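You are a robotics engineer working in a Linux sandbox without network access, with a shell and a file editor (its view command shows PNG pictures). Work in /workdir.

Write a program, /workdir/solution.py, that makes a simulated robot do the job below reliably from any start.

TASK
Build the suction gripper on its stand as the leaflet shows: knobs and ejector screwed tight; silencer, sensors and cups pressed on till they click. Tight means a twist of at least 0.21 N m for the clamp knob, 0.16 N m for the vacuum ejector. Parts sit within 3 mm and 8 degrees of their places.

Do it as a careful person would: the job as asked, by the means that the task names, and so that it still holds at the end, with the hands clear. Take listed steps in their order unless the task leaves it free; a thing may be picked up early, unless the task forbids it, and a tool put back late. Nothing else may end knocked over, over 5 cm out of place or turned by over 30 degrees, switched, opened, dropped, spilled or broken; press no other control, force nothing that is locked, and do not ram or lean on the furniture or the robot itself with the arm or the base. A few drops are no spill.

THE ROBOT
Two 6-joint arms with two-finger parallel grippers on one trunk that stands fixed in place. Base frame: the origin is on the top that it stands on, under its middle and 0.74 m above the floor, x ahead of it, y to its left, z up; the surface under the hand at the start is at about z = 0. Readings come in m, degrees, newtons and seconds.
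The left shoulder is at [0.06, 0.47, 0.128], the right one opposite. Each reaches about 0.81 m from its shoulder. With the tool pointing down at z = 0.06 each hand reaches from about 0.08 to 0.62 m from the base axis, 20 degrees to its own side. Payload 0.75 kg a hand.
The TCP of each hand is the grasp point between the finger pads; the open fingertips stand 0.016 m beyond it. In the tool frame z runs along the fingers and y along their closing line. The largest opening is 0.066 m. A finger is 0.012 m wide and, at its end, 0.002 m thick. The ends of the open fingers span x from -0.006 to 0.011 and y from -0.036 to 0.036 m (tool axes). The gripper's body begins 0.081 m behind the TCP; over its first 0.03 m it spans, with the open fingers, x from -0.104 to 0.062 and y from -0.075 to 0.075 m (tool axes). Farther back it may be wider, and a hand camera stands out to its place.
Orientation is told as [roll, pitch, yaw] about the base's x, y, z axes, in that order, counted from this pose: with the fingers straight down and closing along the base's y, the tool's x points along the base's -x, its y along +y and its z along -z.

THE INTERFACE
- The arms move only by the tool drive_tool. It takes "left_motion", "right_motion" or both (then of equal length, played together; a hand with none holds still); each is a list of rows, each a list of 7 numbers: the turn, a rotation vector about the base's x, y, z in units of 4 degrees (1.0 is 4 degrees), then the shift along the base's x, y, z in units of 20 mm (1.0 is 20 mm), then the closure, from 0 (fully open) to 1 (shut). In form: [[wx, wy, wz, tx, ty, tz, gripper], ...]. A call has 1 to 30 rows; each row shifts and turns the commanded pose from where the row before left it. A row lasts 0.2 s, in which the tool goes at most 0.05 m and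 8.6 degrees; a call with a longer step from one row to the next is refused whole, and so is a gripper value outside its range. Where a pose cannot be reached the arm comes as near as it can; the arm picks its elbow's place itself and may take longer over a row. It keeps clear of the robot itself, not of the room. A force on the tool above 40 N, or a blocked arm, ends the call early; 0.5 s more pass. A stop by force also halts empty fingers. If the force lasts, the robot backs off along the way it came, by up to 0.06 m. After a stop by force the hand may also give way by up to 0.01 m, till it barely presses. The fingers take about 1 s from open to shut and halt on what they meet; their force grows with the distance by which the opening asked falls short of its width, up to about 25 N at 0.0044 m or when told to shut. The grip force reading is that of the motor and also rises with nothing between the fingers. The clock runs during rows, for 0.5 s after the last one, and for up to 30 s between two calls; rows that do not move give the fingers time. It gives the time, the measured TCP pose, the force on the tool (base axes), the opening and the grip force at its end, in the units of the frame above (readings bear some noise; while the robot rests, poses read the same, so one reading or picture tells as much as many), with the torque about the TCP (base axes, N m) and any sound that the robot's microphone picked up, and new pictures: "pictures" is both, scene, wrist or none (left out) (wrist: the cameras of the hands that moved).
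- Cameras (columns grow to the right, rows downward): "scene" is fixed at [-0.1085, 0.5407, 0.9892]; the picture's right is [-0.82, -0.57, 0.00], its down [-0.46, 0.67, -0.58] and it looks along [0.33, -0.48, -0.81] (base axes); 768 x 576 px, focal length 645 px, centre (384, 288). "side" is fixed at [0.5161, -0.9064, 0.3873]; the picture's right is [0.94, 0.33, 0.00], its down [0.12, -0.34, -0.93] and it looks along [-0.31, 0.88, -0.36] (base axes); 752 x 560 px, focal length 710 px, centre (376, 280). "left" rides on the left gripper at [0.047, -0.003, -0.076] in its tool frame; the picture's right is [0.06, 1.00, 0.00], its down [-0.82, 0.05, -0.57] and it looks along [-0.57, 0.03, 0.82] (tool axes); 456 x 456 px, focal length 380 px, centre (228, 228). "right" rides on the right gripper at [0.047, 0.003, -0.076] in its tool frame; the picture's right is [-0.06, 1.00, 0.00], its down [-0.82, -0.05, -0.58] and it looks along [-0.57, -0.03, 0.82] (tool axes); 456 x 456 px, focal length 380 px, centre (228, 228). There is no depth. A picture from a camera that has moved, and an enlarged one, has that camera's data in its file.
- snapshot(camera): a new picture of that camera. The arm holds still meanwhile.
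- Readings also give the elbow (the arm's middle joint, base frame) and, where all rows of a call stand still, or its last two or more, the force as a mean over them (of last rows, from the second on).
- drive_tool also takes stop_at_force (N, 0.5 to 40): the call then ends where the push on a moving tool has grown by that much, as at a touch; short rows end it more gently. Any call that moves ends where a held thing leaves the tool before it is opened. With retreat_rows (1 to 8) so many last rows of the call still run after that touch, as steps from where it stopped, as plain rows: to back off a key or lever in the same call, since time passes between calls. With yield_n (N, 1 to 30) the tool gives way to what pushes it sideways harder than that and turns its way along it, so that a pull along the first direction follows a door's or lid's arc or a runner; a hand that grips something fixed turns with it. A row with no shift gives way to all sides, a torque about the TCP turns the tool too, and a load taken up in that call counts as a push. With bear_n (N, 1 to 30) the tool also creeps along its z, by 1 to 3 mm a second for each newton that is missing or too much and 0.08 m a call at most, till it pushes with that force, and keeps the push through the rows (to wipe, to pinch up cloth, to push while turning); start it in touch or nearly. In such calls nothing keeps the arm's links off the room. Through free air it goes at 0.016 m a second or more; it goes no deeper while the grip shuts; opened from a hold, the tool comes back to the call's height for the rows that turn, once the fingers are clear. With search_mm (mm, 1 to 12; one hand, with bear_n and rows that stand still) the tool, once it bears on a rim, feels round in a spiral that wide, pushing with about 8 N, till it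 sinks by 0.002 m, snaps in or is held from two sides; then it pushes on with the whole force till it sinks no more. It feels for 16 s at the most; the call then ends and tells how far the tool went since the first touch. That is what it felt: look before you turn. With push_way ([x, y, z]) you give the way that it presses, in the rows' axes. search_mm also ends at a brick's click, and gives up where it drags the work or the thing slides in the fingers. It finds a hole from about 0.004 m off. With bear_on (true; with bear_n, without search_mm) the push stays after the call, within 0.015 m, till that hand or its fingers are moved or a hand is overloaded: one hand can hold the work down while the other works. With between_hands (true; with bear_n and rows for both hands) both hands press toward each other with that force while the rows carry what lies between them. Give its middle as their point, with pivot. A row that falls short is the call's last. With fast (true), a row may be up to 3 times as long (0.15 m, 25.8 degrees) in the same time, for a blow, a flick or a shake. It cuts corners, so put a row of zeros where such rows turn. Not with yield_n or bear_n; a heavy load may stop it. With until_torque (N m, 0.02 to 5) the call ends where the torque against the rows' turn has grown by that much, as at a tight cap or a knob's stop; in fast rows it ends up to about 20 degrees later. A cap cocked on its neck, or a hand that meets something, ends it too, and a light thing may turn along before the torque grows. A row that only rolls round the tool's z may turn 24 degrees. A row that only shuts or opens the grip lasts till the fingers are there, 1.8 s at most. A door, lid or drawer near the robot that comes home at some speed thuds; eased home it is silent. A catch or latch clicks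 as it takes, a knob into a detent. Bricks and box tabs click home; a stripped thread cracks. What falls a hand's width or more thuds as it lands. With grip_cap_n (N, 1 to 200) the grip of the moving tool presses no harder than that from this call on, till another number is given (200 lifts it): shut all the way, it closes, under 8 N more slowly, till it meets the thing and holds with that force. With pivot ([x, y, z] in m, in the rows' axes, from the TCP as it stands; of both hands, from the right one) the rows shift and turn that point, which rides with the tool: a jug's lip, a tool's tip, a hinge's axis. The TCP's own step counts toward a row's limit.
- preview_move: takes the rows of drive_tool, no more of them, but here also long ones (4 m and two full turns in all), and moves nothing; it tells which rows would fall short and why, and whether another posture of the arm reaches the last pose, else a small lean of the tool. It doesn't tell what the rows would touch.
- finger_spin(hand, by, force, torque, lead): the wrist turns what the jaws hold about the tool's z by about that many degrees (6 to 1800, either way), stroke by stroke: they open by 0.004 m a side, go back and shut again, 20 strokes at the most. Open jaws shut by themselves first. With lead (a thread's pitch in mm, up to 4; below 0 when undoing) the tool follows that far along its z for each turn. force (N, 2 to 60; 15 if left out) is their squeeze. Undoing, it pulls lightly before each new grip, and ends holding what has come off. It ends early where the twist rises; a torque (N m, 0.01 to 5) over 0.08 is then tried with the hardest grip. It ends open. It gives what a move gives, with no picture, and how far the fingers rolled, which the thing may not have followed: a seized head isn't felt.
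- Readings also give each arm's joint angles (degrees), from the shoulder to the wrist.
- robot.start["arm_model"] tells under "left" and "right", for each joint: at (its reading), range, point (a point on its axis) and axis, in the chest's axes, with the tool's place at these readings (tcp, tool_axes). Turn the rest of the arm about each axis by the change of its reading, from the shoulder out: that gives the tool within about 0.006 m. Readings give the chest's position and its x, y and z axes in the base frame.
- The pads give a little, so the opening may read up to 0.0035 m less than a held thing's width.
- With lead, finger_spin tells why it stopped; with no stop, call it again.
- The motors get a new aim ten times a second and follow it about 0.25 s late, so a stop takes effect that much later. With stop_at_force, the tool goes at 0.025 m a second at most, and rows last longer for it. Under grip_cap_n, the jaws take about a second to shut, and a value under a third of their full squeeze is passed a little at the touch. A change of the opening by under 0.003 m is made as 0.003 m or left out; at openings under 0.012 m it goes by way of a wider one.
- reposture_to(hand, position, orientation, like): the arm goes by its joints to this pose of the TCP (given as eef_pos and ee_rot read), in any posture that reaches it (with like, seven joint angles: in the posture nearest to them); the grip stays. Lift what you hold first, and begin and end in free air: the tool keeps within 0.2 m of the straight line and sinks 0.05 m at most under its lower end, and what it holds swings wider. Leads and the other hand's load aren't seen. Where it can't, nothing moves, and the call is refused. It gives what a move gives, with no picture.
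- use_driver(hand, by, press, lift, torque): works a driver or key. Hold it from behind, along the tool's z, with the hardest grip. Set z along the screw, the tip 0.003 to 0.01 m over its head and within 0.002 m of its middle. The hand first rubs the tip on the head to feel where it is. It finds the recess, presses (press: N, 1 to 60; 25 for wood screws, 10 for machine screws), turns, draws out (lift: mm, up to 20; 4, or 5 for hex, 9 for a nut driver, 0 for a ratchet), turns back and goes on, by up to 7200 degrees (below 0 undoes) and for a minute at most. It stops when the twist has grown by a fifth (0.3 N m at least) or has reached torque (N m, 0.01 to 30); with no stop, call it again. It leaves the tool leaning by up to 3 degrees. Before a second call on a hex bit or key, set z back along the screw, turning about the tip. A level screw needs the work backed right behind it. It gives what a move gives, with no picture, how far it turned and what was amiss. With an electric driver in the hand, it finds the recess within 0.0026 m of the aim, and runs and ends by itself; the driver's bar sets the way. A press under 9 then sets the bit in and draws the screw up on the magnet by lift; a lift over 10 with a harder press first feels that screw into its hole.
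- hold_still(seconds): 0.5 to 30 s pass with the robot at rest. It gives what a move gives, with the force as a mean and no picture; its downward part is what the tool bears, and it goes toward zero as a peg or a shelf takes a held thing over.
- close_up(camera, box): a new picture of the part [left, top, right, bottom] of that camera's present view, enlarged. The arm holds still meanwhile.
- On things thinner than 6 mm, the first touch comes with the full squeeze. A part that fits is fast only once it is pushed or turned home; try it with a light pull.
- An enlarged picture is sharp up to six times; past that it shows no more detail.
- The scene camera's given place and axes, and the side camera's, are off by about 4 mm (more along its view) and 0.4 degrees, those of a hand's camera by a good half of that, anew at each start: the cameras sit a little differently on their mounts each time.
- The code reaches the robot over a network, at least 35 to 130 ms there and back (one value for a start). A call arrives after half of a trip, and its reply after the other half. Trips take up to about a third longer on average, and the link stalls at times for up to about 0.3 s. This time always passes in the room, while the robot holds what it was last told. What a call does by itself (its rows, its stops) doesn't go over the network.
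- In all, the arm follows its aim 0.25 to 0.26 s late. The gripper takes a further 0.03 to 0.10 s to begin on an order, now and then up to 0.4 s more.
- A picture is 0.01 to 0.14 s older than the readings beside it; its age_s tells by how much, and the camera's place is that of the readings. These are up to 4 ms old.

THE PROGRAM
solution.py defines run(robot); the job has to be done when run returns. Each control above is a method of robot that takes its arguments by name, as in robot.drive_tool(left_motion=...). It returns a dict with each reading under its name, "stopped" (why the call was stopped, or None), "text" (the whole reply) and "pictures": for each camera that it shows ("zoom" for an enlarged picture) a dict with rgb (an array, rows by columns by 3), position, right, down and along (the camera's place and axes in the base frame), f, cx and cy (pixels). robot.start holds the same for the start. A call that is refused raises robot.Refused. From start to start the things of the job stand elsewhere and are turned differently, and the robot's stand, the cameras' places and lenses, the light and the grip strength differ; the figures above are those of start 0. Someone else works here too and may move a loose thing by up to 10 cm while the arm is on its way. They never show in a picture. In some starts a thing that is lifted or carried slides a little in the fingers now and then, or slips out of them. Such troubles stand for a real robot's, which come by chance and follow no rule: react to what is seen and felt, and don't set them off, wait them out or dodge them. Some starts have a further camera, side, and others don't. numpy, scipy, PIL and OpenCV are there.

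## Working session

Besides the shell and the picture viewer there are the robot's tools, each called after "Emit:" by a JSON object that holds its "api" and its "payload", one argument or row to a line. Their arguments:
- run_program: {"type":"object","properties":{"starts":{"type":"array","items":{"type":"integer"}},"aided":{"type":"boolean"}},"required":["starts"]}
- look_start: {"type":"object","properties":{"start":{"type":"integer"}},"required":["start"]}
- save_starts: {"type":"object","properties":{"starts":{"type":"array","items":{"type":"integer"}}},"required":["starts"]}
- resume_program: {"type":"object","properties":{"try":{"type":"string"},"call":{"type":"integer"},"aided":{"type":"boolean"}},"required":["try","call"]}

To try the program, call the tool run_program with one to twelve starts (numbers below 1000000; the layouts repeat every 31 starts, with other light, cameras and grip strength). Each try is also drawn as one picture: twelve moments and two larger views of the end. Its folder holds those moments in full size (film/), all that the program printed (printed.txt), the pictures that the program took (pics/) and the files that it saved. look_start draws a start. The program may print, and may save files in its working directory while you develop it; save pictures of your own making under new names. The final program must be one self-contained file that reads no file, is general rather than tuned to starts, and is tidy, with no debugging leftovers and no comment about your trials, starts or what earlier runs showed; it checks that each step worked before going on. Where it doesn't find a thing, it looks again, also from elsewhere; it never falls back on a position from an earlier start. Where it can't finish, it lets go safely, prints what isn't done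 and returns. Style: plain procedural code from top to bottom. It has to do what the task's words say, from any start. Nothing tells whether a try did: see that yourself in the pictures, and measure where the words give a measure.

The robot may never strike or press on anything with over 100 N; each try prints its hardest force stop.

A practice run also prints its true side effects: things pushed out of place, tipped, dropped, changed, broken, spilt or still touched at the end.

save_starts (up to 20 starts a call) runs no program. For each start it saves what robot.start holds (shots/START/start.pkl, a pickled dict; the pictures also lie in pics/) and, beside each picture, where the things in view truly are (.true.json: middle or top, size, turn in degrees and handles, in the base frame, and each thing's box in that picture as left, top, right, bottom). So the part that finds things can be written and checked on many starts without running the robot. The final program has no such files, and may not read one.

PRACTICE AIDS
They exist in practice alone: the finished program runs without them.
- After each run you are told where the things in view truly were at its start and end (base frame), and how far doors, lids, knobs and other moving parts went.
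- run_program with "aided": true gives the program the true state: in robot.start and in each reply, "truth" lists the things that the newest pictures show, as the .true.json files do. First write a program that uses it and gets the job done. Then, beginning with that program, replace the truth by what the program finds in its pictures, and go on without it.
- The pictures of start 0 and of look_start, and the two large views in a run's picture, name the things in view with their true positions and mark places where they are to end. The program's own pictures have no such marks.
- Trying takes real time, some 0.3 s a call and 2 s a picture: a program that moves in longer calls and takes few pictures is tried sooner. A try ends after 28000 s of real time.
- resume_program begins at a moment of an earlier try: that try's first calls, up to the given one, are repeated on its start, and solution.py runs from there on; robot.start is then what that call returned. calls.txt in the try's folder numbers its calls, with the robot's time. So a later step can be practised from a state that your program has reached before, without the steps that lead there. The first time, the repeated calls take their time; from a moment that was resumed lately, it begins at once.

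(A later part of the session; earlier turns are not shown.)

Emit:
{"api": "run_program", "payload": {
  "starts": [63,64,67,70,73,69,74,62,66,72,75,78]
}}

```text
start 63: the program ran to its end; ended at 723 s after 504 calls; force stops 0; side effects: st sensor0 is still touched; picture: runs/021_start63/film.png
truly, at the start (base frame, m): tool spine middle [0.089, 0.173, 0.023], turned -112.0 degrees; cross arm middle [0.395, 0.141, 0.025], turned 56.0 degrees; stem spring middle [0.267, -0.187, 0.013], turned -131.0 degrees; stem spring middle [0.377, -0.208, 0.013], turned -179.0 degrees; cross arm middle [0.232, 0.324, 0.025], turned -2.0 degrees; stem spring middle [0.315, -0.309, 0.027], turned 126.0 degrees; stem spring middle [0.319, -0.489, 0.013], turned 55.0 degrees; clamp knob middle [0.25, 0.128, 0.01], turned -150.0 degrees; pan sensor middle [0.312, -0.203, 0.008], turned -22.0 degrees; suction cup middle [0.27, -0.083, 0.024], turned -98.0 degrees; suction cup middle [0.36, -0.08, 0.024], turned -27.0 degrees; clamp knob middle [0.296, 0.254, 0.01], turned 83.0 degrees; pan sensor middle [0.535, -0.447, 0.008], turned -26.0 degrees; suction cup middle [0.446, -0.395, 0.012], turned -3.0 degrees; suction cup middle [0.509, -0.31, 0.012], turned 165.0 degrees; vacuum ejector middle [0.178, -0.32, 0.014], turned -137.0 degrees
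truly, at the end (base frame, m): tool spine middle [0.32, -0.04, 0.059], turned 91.0 degrees; cross arm middle [0.395, 0.141, 0.025], turned 56.0 degrees; stem spring middle [0.267, -0.187, 0.013], turned -131.0 degrees; stem spring middle [0.377, -0.208, 0.013], turned -179.0 degrees; cross arm middle [0.232, 0.324, 0.025], turned -2.0 degrees; stem spring middle [0.315, -0.309, 0.027], turned 126.0 degrees; stem spring middle [0.319, -0.489, 0.013], turned 55.0 degrees; clamp knob middle [0.25, 0.128, 0.01], turned -150.0 degrees; pan sensor middle [0.334, 0.015, 0.096], turned 179.0 degrees; suction cup middle [0.27, -0.083, 0.024], turned -98.0 degrees; suction cup middle [0.19, -0.04, 0.012], turned -56.0 degrees; clamp knob middle [0.296, 0.254, 0.01], turned 83.0 degrees; pan sensor middle [0.535, -0.447, 0.008], turned -26.0 degrees; suction cup middle [0.446, -0.395, 0.012], turned -3.0 degrees; suction cup middle [0.509, -0.31, 0.012], turned 165.0 degrees; vacuum ejector middle [0.178, -0.32, 0.014], turned -137.0 degrees
END [] snaps 0

start 64: the program ran to its end; ended at 727 s after 493 calls; force stops 0; side effects: st sensor1 is still touched; picture: runs/021_start64/film.png
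truly, at the start (base frame, m): tool spine middle [0.403, 0.414, 0.023], turned -171.0 degrees; cross arm middle [0.068, 0.257, 0.025], turned -167.0 degrees; stem spring middle [0.389, -0.282, 0.013], turned -76.0 degrees; stem spring middle [0.191, -0.465, 0.013], turned -31.0 degrees; cross arm middle [0.234, 0.198, 0.025], turned -97.0 degrees; stem spring middle [0.295, -0.143, 0.008], turned -166.0 degrees; stem spring middle [0.175, -0.129, 0.013], turned -71.0 degrees; clamp knob middle [0.359, 0.174, 0.01], turned -146.0 degrees; pan sensor middle [0.353, -0.123, 0.008], turned -59.0 degrees; suction cup middle [0.257, 0.059, 0.024], turned 114.0 degrees; suction cup middle [0.457, -0.316, 0.012], turned -25.0 degrees; clamp knob middle [0.332, 0.318, 0.01], turned -168.0 degrees; pan sensor middle [0.382, -0.04, 0.008], turned 33.0 degrees; suction cup middle [0.301, -0.464, 0.012], turned -28.0 degrees; suction cup middle [0.296, -0.235, 0.026], turned -6.0 degrees; vacuum ejector middle [0.148, -0.008, 0.014], turned 160.0 degrees
truly, at the end (base frame, m): tool spine middle [0.27, 0.01, 0.059], turned 90.0 degrees; cross arm middle [0.068, 0.257, 0.025], turned -167.0 degrees; stem spring middle [0.389, -0.282, 0.013], turned -76.0 degrees; stem spring middle [0.191, -0.465, 0.013], turned -31.0 degrees; cross arm middle [0.234, 0.198, 0.025], turned -97.0 degrees; stem spring middle [0.295, -0.143, 0.008], turned -166.0 degrees; stem spring middle [0.175, -0.129, 0.013], turned -71.0 degrees; clamp knob middle [0.359, 0.174, 0.01], turned -146.0 degrees; pan sensor middle [0.353, -0.123, 0.008], turned -59.0 degrees; suction cup middle [0.274, 0.261, 0.012], turned 144.0 degrees; suction cup middle [0.457, -0.316, 0.012], turned -25.0 degrees;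 clamp knob middle [0.332, 0.318, 0.01], turned -168.0 degrees; pan sensor middle [0.283, 0.051, 0.116], turned 96.0 degrees; suction cup middle [0.301, -0.464, 0.012], turned -28.0 degrees; suction cup middle [0.296, -0.235, 0.026], turned -6.0 degrees; vacuum ejector middle [0.134, 0.0, 0.019], turned -60.0 degrees
END [] snaps 0

start 67: the program ran to its end; ended at 726 s after 650 calls; force stops 0; side effects: st sensor0 is still touched; picture: runs/021_start67/film.png
truly, at the start (base frame, m): tool spine middle [0.369, 0.338, 0.023], turned -157.0 degrees; cross arm middle [0.345, 0.189, 0.025], turned -29.0 degrees; stem spring middle [0.418, -0.204, 0.013], turned 108.0 degrees; stem spring middle [0.383, -0.211, 0.013], turned 11.0 degrees; cross arm middle [0.145, -0.04, 0.025], turned 164.0 degrees; stem spring middle [0.462, -0.369, 0.013], turned 25.0 degrees; stem spring middle [0.178, -0.185, 0.013], turned -66.0 degrees; clamp knob middle [0.181, 0.313, 0.01], turned -52.0 degrees; pan sensor middle [0.219, -0.241, 0.008], turned 59.0 degrees; suction cup middle [0.18, -0.3, 0.012], turned -95.0 degrees; suction cup middle [0.349, -0.33, 0.026], turned -164.0 degrees; clamp knob middle [0.483, -0.07, 0.01], turned 92.0 degrees; pan sensor middle [0.443, -0.257, 0.008], turned -20.0 degrees; suction cup middle [0.186, -0.437, 0.012], turned -57.0 degrees; suction cup middle [0.376, -0.508, 0.012], turned 115.0 degrees; vacuum ejector middle [0.222, -0.119, 0.014], turned -82.0 degrees
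truly, at the end (base frame, m): tool spine middle [0.32, -0.04, 0.059], turned -90.0 degrees; cross arm middle [0.345, 0.189, 0.025], turned -29.0 degrees; stem spring middle [0.418, -0.204, 0.013], turned 108.0 degrees; stem spring middle [0.383, -0.211, 0.013], turned 11.0 degrees; cross arm middle [0.145, -0.04, 0.025], turned 164.0 degrees; stem spring middle [0.462, -0.369, 0.013], turned 25.0 degrees; stem spring middle [0.178, -0.185, 0.013], turned -66.0 degrees; clamp knob middle [0.181, 0.313, 0.01], turned -52.0 degrees; pan sensor middle [0.303, 0.015, 0.125], turned 50.0 degrees; suction cup middle [0.18, -0.3, 0.012], turned -95.0 degrees; suction cup middle [0.349, -0.33, 0.026], turned -164.0 degrees; clamp knob middle [0.483, -0.07, 0.01], turned 92.0 degrees; pan sensor middle [0.443, -0.257, 0.008], turned -20.0 degrees; suction cup middle [0.186, -0.437, 0.012], turned -57.0 degrees; suction cup middle [0.376, -0.508, 0.012], turned 115.0 degrees; vacuum ejector middle [0.111, -0.158, 0.019], turned -165.0 degrees
END [] snaps 0

start 70: the program ran to its end; ended at 209 s after 95 calls; force stops 0; side effects: st sensor0 is still touched; picture: runs/021_start70/film.png
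truly, at the start (base frame, m): tool spine middle [0.167, 0.331, 0.023], turned 157.0 degrees; cross arm middle [0.432, 0.169, 0.025], turned -152.0 degrees; stem spring middle [0.487, -0.009, 0.013], turned -177.0 degrees; stem spring middle [0.337, -0.285, 0.027], turned -178.0 degrees; cross arm middle [0.353, 0.427, 0.025], turned 133.0 degrees; stem spring middle [0.444, -0.376, 0.013], turned -53.0 degrees; stem spring middle [0.183, -0.338, 0.013], turned 131.0 degrees; clamp knob middle [0.169, 0.198, 0.01], turned -39.0 degrees; pan sensor middle [0.324, -0.498, 0.008], turned -30.0 degrees; suction cup middle [0.206, 0.037, 0.012], turned 19.0 degrees; suction cup middle [0.449, -0.056, 0.012], turned 113.0 degrees; clamp knob middle [0.339, 0.288, 0.01], turned -162.0 degrees; pan sensor middle [0.465, -0.179, 0.008], turned 179.0 degrees; suction cup middle [0.276, -0.527, 0.012], turned -65.0 degrees; suction cup middle [0.212, -0.21, 0.012], turned -24.0 degrees; vacuum ejector middle [0.182, -0.094, 0.014], turned -113.0 degrees
truly, at the end (base frame, m): tool spine middle [0.32, -0.04, 0.059], turned -90.0 degrees; cross arm middle [0.432, 0.169, 0.025], turned -152.0 degrees; stem spring middle [0.487, -0.009, 0.013], turned -177.0 degrees; stem spring middle [0.337, -0.285, 0.027], turned -178.0 degrees; cross arm middle [0.353, 0.427, 0.025], turned 133.0 degrees; stem spring middle [0.444, -0.376, 0.013], turned -53.0 degrees; stem spring middle [0.183, -0.338, 0.013], turned 131.0 degrees; clamp knob middle [0.169, 0.198, 0.01], turned -39.0 degrees; pan sensor middle [0.32, 0.004, 0.072], turned 152.0 degrees; suction cup middle [0.206, 0.037, 0.012], turned 19.0 degrees; suction cup middle [0.449, -0.056, 0.012], turned 113.0 degrees;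 clamp knob middle [0.339, 0.288, 0.01], turned -162.0 degrees; pan sensor middle [0.465, -0.179, 0.008], turned 179.0 degrees; suction cup middle [0.276, -0.527, 0.012], turned -65.0 degrees; suction cup middle [0.212, -0.21, 0.012], turned -24.0 degrees; vacuum ejector middle [0.182, -0.094, 0.014], turned -113.0 degrees
END [] snaps 0

start 73: the program ran to its end; ended at 393 s after 228 calls; force stops 0; side effects: st sensor0 is still touched; picture: runs/021_start73/film.png
truly, at the start (base frame, m): tool spine middle [0.313, 0.342, 0.023], turned -79.0 degrees; cross arm middle [0.457, 0.162, 0.025], turned 6.0 degrees; stem spring middle [0.301, 0.006, 0.025], turned -55.0 degrees; stem spring middle [0.219, -0.093, 0.013], turned 144.0 degrees; cross arm middle [0.215, 0.303, 0.025], turned 176.0 degrees; stem spring middle [0.443, -0.324, 0.013], turned -161.0 degrees; stem spring middle [0.369, -0.384, 0.013], turned -65.0 degrees; clamp knob middle [0.474, 0.381, 0.01], turned -144.0 degrees; pan sensor middle [0.162, -0.1, 0.008], turned -13.0 degrees; suction cup middle [0.193, -0.028, 0.012], turned 62.0 degrees; suction cup middle [0.179, -0.381, 0.012], turned 99.0 degrees; clamp knob middle [0.445, 0.32, 0.01], turned 131.0 degrees; pan sensor middle [0.432, -0.283, 0.008], turned 100.0 degrees; suction cup middle [0.32, -0.159, 0.026], turned -74.0 degrees; suction cup middle [0.196, -0.144, 0.012], turned -86.0 degrees; vacuum ejector middle [0.274, -0.385, 0.014], turned -2.0 degrees
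truly, at the end (base frame, m): tool spine middle [0.32, 0.06, 0.059], turned -91.0 degrees; cross arm middle [0.457, 0.162, 0.025], turned 6.0 degrees; stem spring middle [0.133, -0.16, 0.013], turned -68.0 degrees; stem spring middle [0.219, -0.093, 0.013], turned 144.0 degrees; cross arm middle [0.215, 0.303, 0.025], turned 176.0 degrees; stem spring middle [0.443, -0.324, 0.013], turned -161.0 degrees; stem spring middle [0.369, -0.384, 0.013], turned -65.0 degrees; clamp knob middle [0.474, 0.381, 0.01], turned -144.0 degrees; pan sensor middle [0.32, 0.104, 0.072], turned -32.0 degrees; suction cup middle [0.193, -0.028, 0.012], turned 62.0 degrees; suction cup middle [0.179, -0.381, 0.012], turned 99.0 degrees; clamp knob middle [0.445, 0.32, 0.01], turned 131.0 degrees; pan sensor middle [0.432, -0.283, 0.008], turned 100.0 degrees; suction cup middle [0.32, -0.159, 0.026], turned -74.0 degrees; suction cup middle [0.196, -0.144, 0.012], turned -86.0 degrees; vacuum ejector middle [0.274, -0.385, 0.014], turned -2.0 degrees
END [] snaps 0

start 69: the program ran to its end; ended at 665 s after 450 calls; force stops 0; side effects: none; picture: runs/021_start69/film.png
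truly, at the start (base frame, m): tool spine middle [0.225, 0.241, 0.023], turned -173.0 degrees; cross arm middle [0.546, 0.351, 0.025], turned 91.0 degrees; stem spring middle [0.163, -0.082, 0.013], turned -147.0 degrees; stem spring middle [0.282, -0.202, 0.027], turned 60.0 degrees; cross arm middle [0.402, 0.429, 0.025], turned -1.0 degrees; stem spring middle [0.203, -0.149, 0.013], turned 92.0 degrees; stem spring middle [0.31, -0.102, 0.013], turned 71.0 degrees; clamp knob middle [0.315, 0.517, 0.01], turned 6.0 degrees; pan sensor middle [0.38, -0.108, 0.008], turned 174.0 degrees; suction cup middle [0.295, -0.418, 0.012], turned 51.0 degrees; suction cup middle [0.439, -0.166, 0.013], turned -172.0 degrees; clamp knob middle [0.155, 0.107, 0.01], turned 136.0 degrees; pan sensor middle [0.194, -0.305, 0.008], turned 134.0 degrees; suction cup middle [0.188, -0.028, 0.012], turned 77.0 degrees; suction cup middle [0.322, -0.255, 0.026], turned -70.0 degrees; vacuum ejector middle [0.266, 0.08, 0.026], turned 21.0 degrees
truly, at the end (base frame, m): tool spine middle [0.32, 0.06, 0.059], turned 89.0 degrees; cross arm middle [0.546, 0.351, 0.025], turned 91.0 degrees; stem spring middle [0.379, 0.143, 0.085], turned -111.0 degrees; stem spring middle [0.282, -0.202, 0.027], turned 60.0 degrees; cross arm middle [0.321, 0.145, 0.081], turned -91.0 degrees; stem spring middle [0.263, 0.145, 0.085], turned -95.0 degrees; stem spring middle [0.31, -0.102, 0.013], turned 71.0 degrees; clamp knob middle [0.315, 0.517, 0.01], turned 6.0 degrees; pan sensor middle [0.186, -0.022, 0.008], turned -151.0 degrees; suction cup middle [0.295, -0.418, 0.012], turned 51.0 degrees; suction cup middle [0.439, -0.166, 0.013], turned -172.0 degrees; clamp knob middle [0.155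, 0.107, 0.01], turned 136.0 degrees; pan sensor middle [0.194, -0.305, 0.008], turned 134.0 degrees; suction cup middle [0.093, 0.123, 0.015], turned 11.0 degrees; suction cup middle [0.322, -0.255, 0.026], turned -70.0 degrees; vacuum ejector middle [0.266, 0.08, 0.026], turned 21.0 degrees
END [] snaps 0

start 74: the program ran to its end; ended at 667 s after 573 calls; force stops 0; side effects: none; picture: runs/021_start74/film.png
truly, at the start (base frame, m): tool spine middle [0.123, 0.277, 0.023], turned -42.0 degrees; cross arm middle [0.418, 0.16, 0.025], turned -109.0 degrees; stem spring middle [0.177, -0.457, 0.013], turned 130.0 degrees; stem spring middle [0.206, -0.193, 0.013], turned 135.0 degrees; cross arm middle [0.43, 0.388, 0.025], turned -168.0 degrees; stem spring middle [0.445, -0.329, 0.013], turned 130.0 degrees; stem spring middle [0.166, -0.392, 0.013], turned 146.0 degrees; clamp knob middle [0.195, 0.104, 0.01], turned 102.0 degrees; pan sensor middle [0.312, -0.19, 0.008], turned -131.0 degrees; suction cup middle [0.284, -0.294, 0.026], turned 94.0 degrees; suction cup middle [0.359, -0.071, 0.024], turned 89.0 degrees; clamp knob middle [0.456, 0.266, 0.01], turned 86.0 degrees; pan sensor middle [0.485, -0.318, 0.008], turned 119.0 degrees; suction cup middle [0.165, -0.339, 0.012], turned 98.0 degrees; suction cup middle [0.206, -0.277, 0.012], turned -49.0 degrees; vacuum ejector middle [0.351, -0.257, 0.028], turned -15.0 degrees
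truly, at the end (base frame, m): tool spine middle [0.32, -0.04, 0.059], turned 91.0 degrees; cross arm middle [0.319, 0.046, 0.081], turned -88.0 degrees; stem spring middle [0.177, -0.457, 0.013], turned 130.0 degrees; stem spring middle [0.226, 0.045, 0.013], turned 149.0 degrees; cross arm middle [0.43, 0.388, 0.025], turned -168.0 degrees; stem spring middle [0.341, 0.047, 0.081], turned -68.0 degrees; stem spring middle [0.166, -0.392, 0.013], turned 146.0 degrees; clamp knob middle [0.195, 0.104, 0.01], turned 102.0 degrees; pan sensor middle [0.189, -0.12, 0.008], turned -60.0 degrees; suction cup middle [0.284, -0.294, 0.026], turned 94.0 degrees; suction cup middle [0.168, -0.042, 0.012], turned 179.0 degrees; clamp knob middle [0.456, 0.266, 0.01], turned 86.0 degrees; pan sensor middle [0.485, -0.318, 0.008], turned 119.0 degrees; suction cup middle [0.165, -0.339, 0.012], turned 98.0 degrees; suction cup middle [0.206, -0.277, 0.012], turned -49.0 degrees; vacuum ejector middle [0.351, -0.257, 0.028], turned -15.0 degrees
END [] snaps 0

start 62: the program ran to its end; ended at 495 s after 421 calls; force stops 0; side effects: st spring0 is still touched; picture: runs/021_start62/film.png
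truly, at the start (base frame, m): tool spine middle [0.195, 0.279, 0.023], turned 37.0 degrees; cross arm middle [0.438, 0.339, 0.025], turned -171.0 degrees; stem spring middle [0.388, 0.004, 0.013], turned 2.0 degrees; stem spring middle [0.369, -0.13, 0.008], turned 49.0 degrees; cross arm middle [0.234, 0.439, 0.025], turned 118.0 degrees; stem spring middle [0.266, -0.211, 0.027], turned -41.0 degrees; stem spring middle [0.418, -0.19, 0.013], turned 138.0 degrees; clamp knob middle [0.374, 0.234, 0.01], turned -102.0 degrees; pan sensor middle [0.065, -0.161, 0.008], turned 8.0 degrees; suction cup middle [0.436, -0.275, 0.012], turned 170.0 degrees; suction cup middle [0.385, -0.44, 0.012], turned 175.0 degrees; clamp knob middle [0.105, 0.101, 0.01], turned -151.0 degrees; pan sensor middle [0.143, -0.024, 0.008], turned -164.0 degrees; suction cup middle [0.126, -0.357, 0.012], turned -39.0 degrees; suction cup middle [0.285, -0.145, 0.013], turned 123.0 degrees; vacuum ejector middle [0.232, -0.436, 0.014], turned -125.0 degrees
truly, at the end (base frame, m): tool spine middle [0.27, 0.01, 0.059], turned 90.0 degrees; cross arm middle [0.438, 0.339, 0.025], turned -171.0 degrees; stem spring middle [0.33, 0.089, 0.126], turned 11.0 degrees; stem spring middle [0.369, -0.13, 0.008], turned 49.0 degrees; cross arm middle [0.285, 0.053, 0.083], turned 136.0 degrees; stem spring middle [0.266, -0.211, 0.027], turned -41.0 degrees; stem spring middle [0.418, -0.19, 0.013], turned 138.0 degrees; clamp knob middle [0.374, 0.234, 0.01], turned -102.0 degrees; pan sensor middle [0.065, -0.161, 0.008], turned 8.0 degrees; suction cup middle [0.436, -0.275, 0.012], turned 170.0 degrees; suction cup middle [0.385, -0.44, 0.012], turned 175.0 degrees; clamp knob middle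 [0.105, 0.101, 0.01], turned -151.0 degrees; pan sensor middle [0.137, 0.164, 0.008], turned 90.0 degrees; suction cup middle [0.126, -0.357, 0.012], turned -39.0 degrees; suction cup middle [0.285, -0.145, 0.013], turned 123.0 degrees; vacuum ejector middle [0.232, -0.436, 0.014], turned -125.0 degrees
END [] snaps 0

start 66: the program ran to its end; ended at 29 s after 11 calls; force stops 0; side effects: none; picture: runs/021_start66/film.png
truly, at the start (base frame, m): tool spine middle [0.141, 0.166, 0.023], turned -96.0 degrees; cross arm middle [0.356, 0.445, 0.025], turned 104.0 degrees; stem spring middle [0.43, -0.295, 0.013], turned -7.0 degrees; stem spring middle [0.45, -0.22, 0.013], turned 83.0 degrees; cross arm middle [0.306, 0.289, 0.025], turned 95.0 degrees; stem spring middle [0.393, 0.08, 0.013], turned 17.0 degrees; stem spring middle [0.39, -0.233, 0.013], turned 142.0 degrees; clamp knob middle [0.459, 0.287, 0.01], turned 54.0 degrees; pan sensor middle [0.391, -0.052, 0.008], turned 60.0 degrees; suction cup middle [0.287, -0.232, 0.026], turned -82.0 degrees; suction cup middle [0.157, -0.342, 0.012], turned -71.0 degrees; clamp knob middle [0.344, 0.53, 0.01], turned 110.0 degrees; pan sensor middle [0.454, -0.107, 0.008], turned -113.0 degrees; suction cup middle [0.26, 0.064, 0.024], turned 88.0 degrees; suction cup middle [0.251, -0.008, 0.024], turned -154.0 degrees; vacuum ejector middle [0.432, 0.164, 0.014], turned -83.0 degrees
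truly, at the end (base frame, m): tool spine middle [0.141, 0.166, 0.023], turned -96.0 degrees; cross arm middle [0.356, 0.445, 0.025], turned 104.0 degrees; stem spring middle [0.43, -0.295, 0.013], turned -7.0 degrees; stem spring middle [0.45, -0.22, 0.013], turned 83.0 degrees; cross arm middle [0.306, 0.289, 0.025], turned 95.0 degrees; stem spring middle [0.393, 0.08, 0.013], turned 17.0 degrees; stem spring middle [0.39, -0.233, 0.013], turned 142.0 degrees; clamp knob middle [0.459, 0.287, 0.01], turned 54.0 degrees; pan sensor middle [0.391, -0.052, 0.008], turned 60.0 degrees; suction cup middle [0.287, -0.232, 0.026], turned -82.0 degrees; suction cup middle [0.157, -0.342, 0.012], turned -71.0 degrees; clamp knob middle [0.344, 0.53, 0.01], turned 110.0 degrees; pan sensor middle [0.454, -0.107, 0.008], turned -113.0 degrees; suction cup middle [0.26, 0.064, 0.024], turned 88.0 degrees; suction cup middle [0.251, -0.008, 0.024], turned -154.0 degrees; vacuum ejector middle [0.432, 0.164, 0.014], turned -83.0 degrees

start 72: the program ran to its end; ended at 726 s after 564 calls; force stops 0; side effects: st cup2 is still touched; picture: runs/021_start72/film.png
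truly, at the start (base frame, m): tool spine middle [0.136, 0.125, 0.023], turned 56.0 degrees; cross arm middle [0.397, 0.335, 0.025], turned 2.0 degrees; stem spring middle [0.317, -0.214, 0.027], turned 150.0 degrees; stem spring middle [0.17, -0.148, 0.013], turned 90.0 degrees; cross arm middle [0.334, 0.219, 0.025], turned -92.0 degrees; stem spring middle [0.381, -0.225, 0.027], turned 78.0 degrees; stem spring middle [0.273, -0.426, 0.013], turned 107.0 degrees; clamp knob middle [0.332, 0.398, 0.01], turned -98.0 degrees; pan sensor middle [0.544, -0.334, 0.008], turned 154.0 degrees; suction cup middle [0.457, 0.008, 0.012], turned 28.0 degrees; suction cup middle [0.341, -0.361, 0.026], turned 85.0 degrees; clamp knob middle [0.372, 0.492, 0.01], turned 8.0 degrees; pan sensor middle [0.451, -0.105, 0.008], turned -133.0 degrees; suction cup middle [0.282, -0.034, 0.024], turned 146.0 degrees; suction cup middle [0.484, -0.242, 0.012], turned 56.0 degrees; vacuum ejector middle [0.404, -0.446, 0.014], turned -174.0 degrees
truly, at the end (base frame, m): tool spine middle [0.32, 0.01, 0.059], turned 90.0 degrees; cross arm middle [0.397, 0.335, 0.025], turned 2.0 degrees; stem spring middle [0.317, -0.214, 0.027], turned 150.0 degrees; stem spring middle [0.17, -0.148, 0.013], turned 90.0 degrees; cross arm middle [0.319, 0.095, 0.081], turned -88.0 degrees; stem spring middle [0.381, -0.225, 0.027], turned 78.0 degrees; stem spring middle [0.273, -0.426, 0.013], turned 107.0 degrees; clamp knob middle [0.332, 0.398, 0.01], turned -98.0 degrees; pan sensor middle [0.544, -0.334, 0.008], turned 154.0 degrees; suction cup middle [0.457, 0.008, 0.012], turned 28.0 degrees; suction cup middle [0.341, -0.361, 0.026], turned 85.0 degrees; clamp knob middle [0.372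, 0.492, 0.01], turned 8.0 degrees; pan sensor middle [0.471, -0.178, 0.008], turned -90.0 degrees; suction cup middle [0.378, 0.097, 0.129], turned -169.0 degrees; suction cup middle [0.484, -0.242, 0.012], turned 56.0 degrees; vacuum ejector middle [0.404, -0.446, 0.014], turned -174.0 degrees
END [] snaps 0

start 75: the program ran to its end; ended at 202 s after 72 calls; force stops 0; side effects: st cup2 is still touched; picture: runs/021_start75/film.png
truly, at the start (base frame, m): tool spine middle [0.226, 0.476, 0.023], turned 91.0 degrees; cross arm middle [0.408, 0.105, 0.025], turned -31.0 degrees; stem spring middle [0.171, -0.394, 0.013], turned -42.0 degrees; stem spring middle [0.295, -0.219, 0.027], turned 45.0 degrees; cross arm middle [0.508, 0.314, 0.025], turned 37.0 degrees; stem spring middle [0.116, -0.052, 0.013], turned -81.0 degrees; stem spring middle [0.382, -0.256, 0.013], turned 167.0 degrees; clamp knob middle [0.348, 0.358, 0.01], turned 13.0 degrees; pan sensor middle [0.123, -0.129, 0.008], turned 169.0 degrees; suction cup middle [0.436, -0.232, 0.012], turned 45.0 degrees; suction cup middle [0.299, -0.293, 0.026], turned 105.0 degrees; clamp knob middle [0.367, 0.273, 0.01], turned -141.0 degrees; pan sensor middle [0.469, -0.351, 0.008], turned -18.0 degrees; suction cup middle [0.248, 0.004, 0.024], turned -115.0 degrees; suction cup middle [0.117, -0.254, 0.012], turned -47.0 degrees; vacuum ejector middle [0.43, -0.144, 0.014], turned -147.0 degrees
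truly, at the end (base frame, m): tool spine middle [0.226, 0.476, 0.023], turned 91.0 degrees; cross arm middle [0.408, 0.105, 0.025], turned -31.0 degrees; stem spring middle [0.171, -0.394, 0.013], turned -42.0 degrees; stem spring middle [0.295, -0.219, 0.027], turned 45.0 degrees; cross arm middle [0.508, 0.314, 0.025], turned 37.0 degrees; stem spring middle [0.116, -0.052, 0.013], turned -81.0 degrees; stem spring middle [0.382, -0.256, 0.013], turned 167.0 degrees; clamp knob middle [0.348, 0.358, 0.01], turned 13.0 degrees; pan sensor middle [0.123, -0.129, 0.008], turned 169.0 degrees; suction cup middle [0.436, -0.232, 0.012], turned 45.0 degrees; suction cup middle [0.299, -0.293, 0.026], turned 105.0 degrees; clamp knob middle [0.367, 0.273, 0.01], turned -141.0 degrees; pan sensor middle [0.469, -0.351, 0.008], turned -18.0 degrees; suction cup middle [0.328, 0.145, 0.145], turned 174.0 degrees; suction cup middle [0.117, -0.254, 0.012], turned -47.0 degrees; vacuum ejector middle [0.43, -0.144, 0.014], turned -147.0 degrees
END [(0, 'failed')] snaps 0

start 78: the program ran to its end; ended at 29 s after 11 calls; force stops 0; side effects: none; picture: runs/021_start78/film.png
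truly, at the start (base frame, m): tool spine middle [0.285, 0.394, 0.023], turned -91.0 degrees; cross arm middle [0.398, 0.575, 0.025], turned -116.0 degrees; stem spring middle [0.365, 0.081, 0.013], turned 87.0 degrees; stem spring middle [0.361, -0.057, 0.013], turned -15.0 degrees; cross arm middle [-0.029, 0.288, 0.025], turned 110.0 degrees; stem spring middle [0.204, -0.359, 0.013], turned -119.0 degrees; stem spring middle [0.132, -0.123, 0.013], turned 45.0 degrees; clamp knob middle [0.346, 0.396, 0.01], turned 46.0 degrees; pan sensor middle [0.095, 0.074, 0.008], turned 166.0 degrees; suction cup middle [0.115, 0.184, 0.012], turned -64.0 degrees; suction cup middle [0.414, 0.094, 0.012], turned 99.0 degrees; clamp knob middle [0.378, 0.476, 0.01], turned -135.0 degrees; pan sensor middle [0.376, -0.343, 0.008], turned 28.0 degrees; suction cup middle [0.291, -0.229, 0.026], turned 129.0 degrees; suction cup middle [0.454, -0.19, 0.012], turned 3.0 degrees; vacuum ejector middle [0.136, -0.196, 0.014], turned 177.0 degrees
truly, at the end (base frame, m): tool spine middle [0.285, 0.394, 0.023], turned -91.0 degrees; cross arm middle [0.398, 0.575, 0.025], turned -116.0 degrees; stem spring middle [0.365, 0.081, 0.013], turned 87.0 degrees; stem spring middle [0.361, -0.057, 0.013], turned -15.0 degrees; cross arm middle [-0.029, 0.288, 0.025], turned 110.0 degrees; stem spring middle [0.204, -0.359, 0.013], turned -119.0 degrees; stem spring middle [0.132, -0.123, 0.013], turned 45.0 degrees; clamp knob middle [0.346, 0.396, 0.01], turned 46.0 degrees; pan sensor middle [0.095, 0.074, 0.008], turned 166.0 degrees; suction cup middle [0.115, 0.184, 0.012], turned -64.0 degrees; suction cup middle [0.414, 0.094, 0.012], turned 99.0 degrees; clamp knob middle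 [0.378, 0.476, 0.01], turned -135.0 degrees; pan sensor middle [0.376, -0.343, 0.008], turned 28.0 degrees; suction cup middle [0.291, -0.229, 0.026], turned 129.0 degrees; suction cup middle [0.454, -0.19, 0.012], turned 3.0 degrees; vacuum ejector middle [0.136, -0.196, 0.014], turned 177.0 degrees
```

```bash
cd /workdir; ls; wc -l src/*.py dev/hook.py dev/exp1.py; ls runs | tail -30
```

```text
__pycache__
dev
pics
runs
shots
solution.py
src
src_bak_0130
src_bak_0430
start0
tmp
   127 src/a_kin.py
   108 src/b_shape.py
   161 src/c_fit.py
    51 src/d_models.py
   102 src/e_parts.py
   102 src/f_room.py
   277 src/g_move.py
   242 src/h_look.py
   272 src/i_find.py
    89 src/j_survey.py
   279 src/k_plan.py
   198 src/l_pick.py
   285 src/m_seat.py
   125 src/n_main.py
    46 dev/hook.py
    89 dev/exp1.py
  2553 total
018_start12
018_start2
018_start4
018_start6
018_start8
019_start8
020_start31
020_start32
020_start33
020_start34
020_start36
020_start38
020_start39
020_start42
020_start43
020_start45
020_start48
020_start55
021_start62
021_start63
021_start64
021_start66
021_start67
021_start69
021_start70
021_start72
021_start73
021_start74
021_start75
021_start78
```

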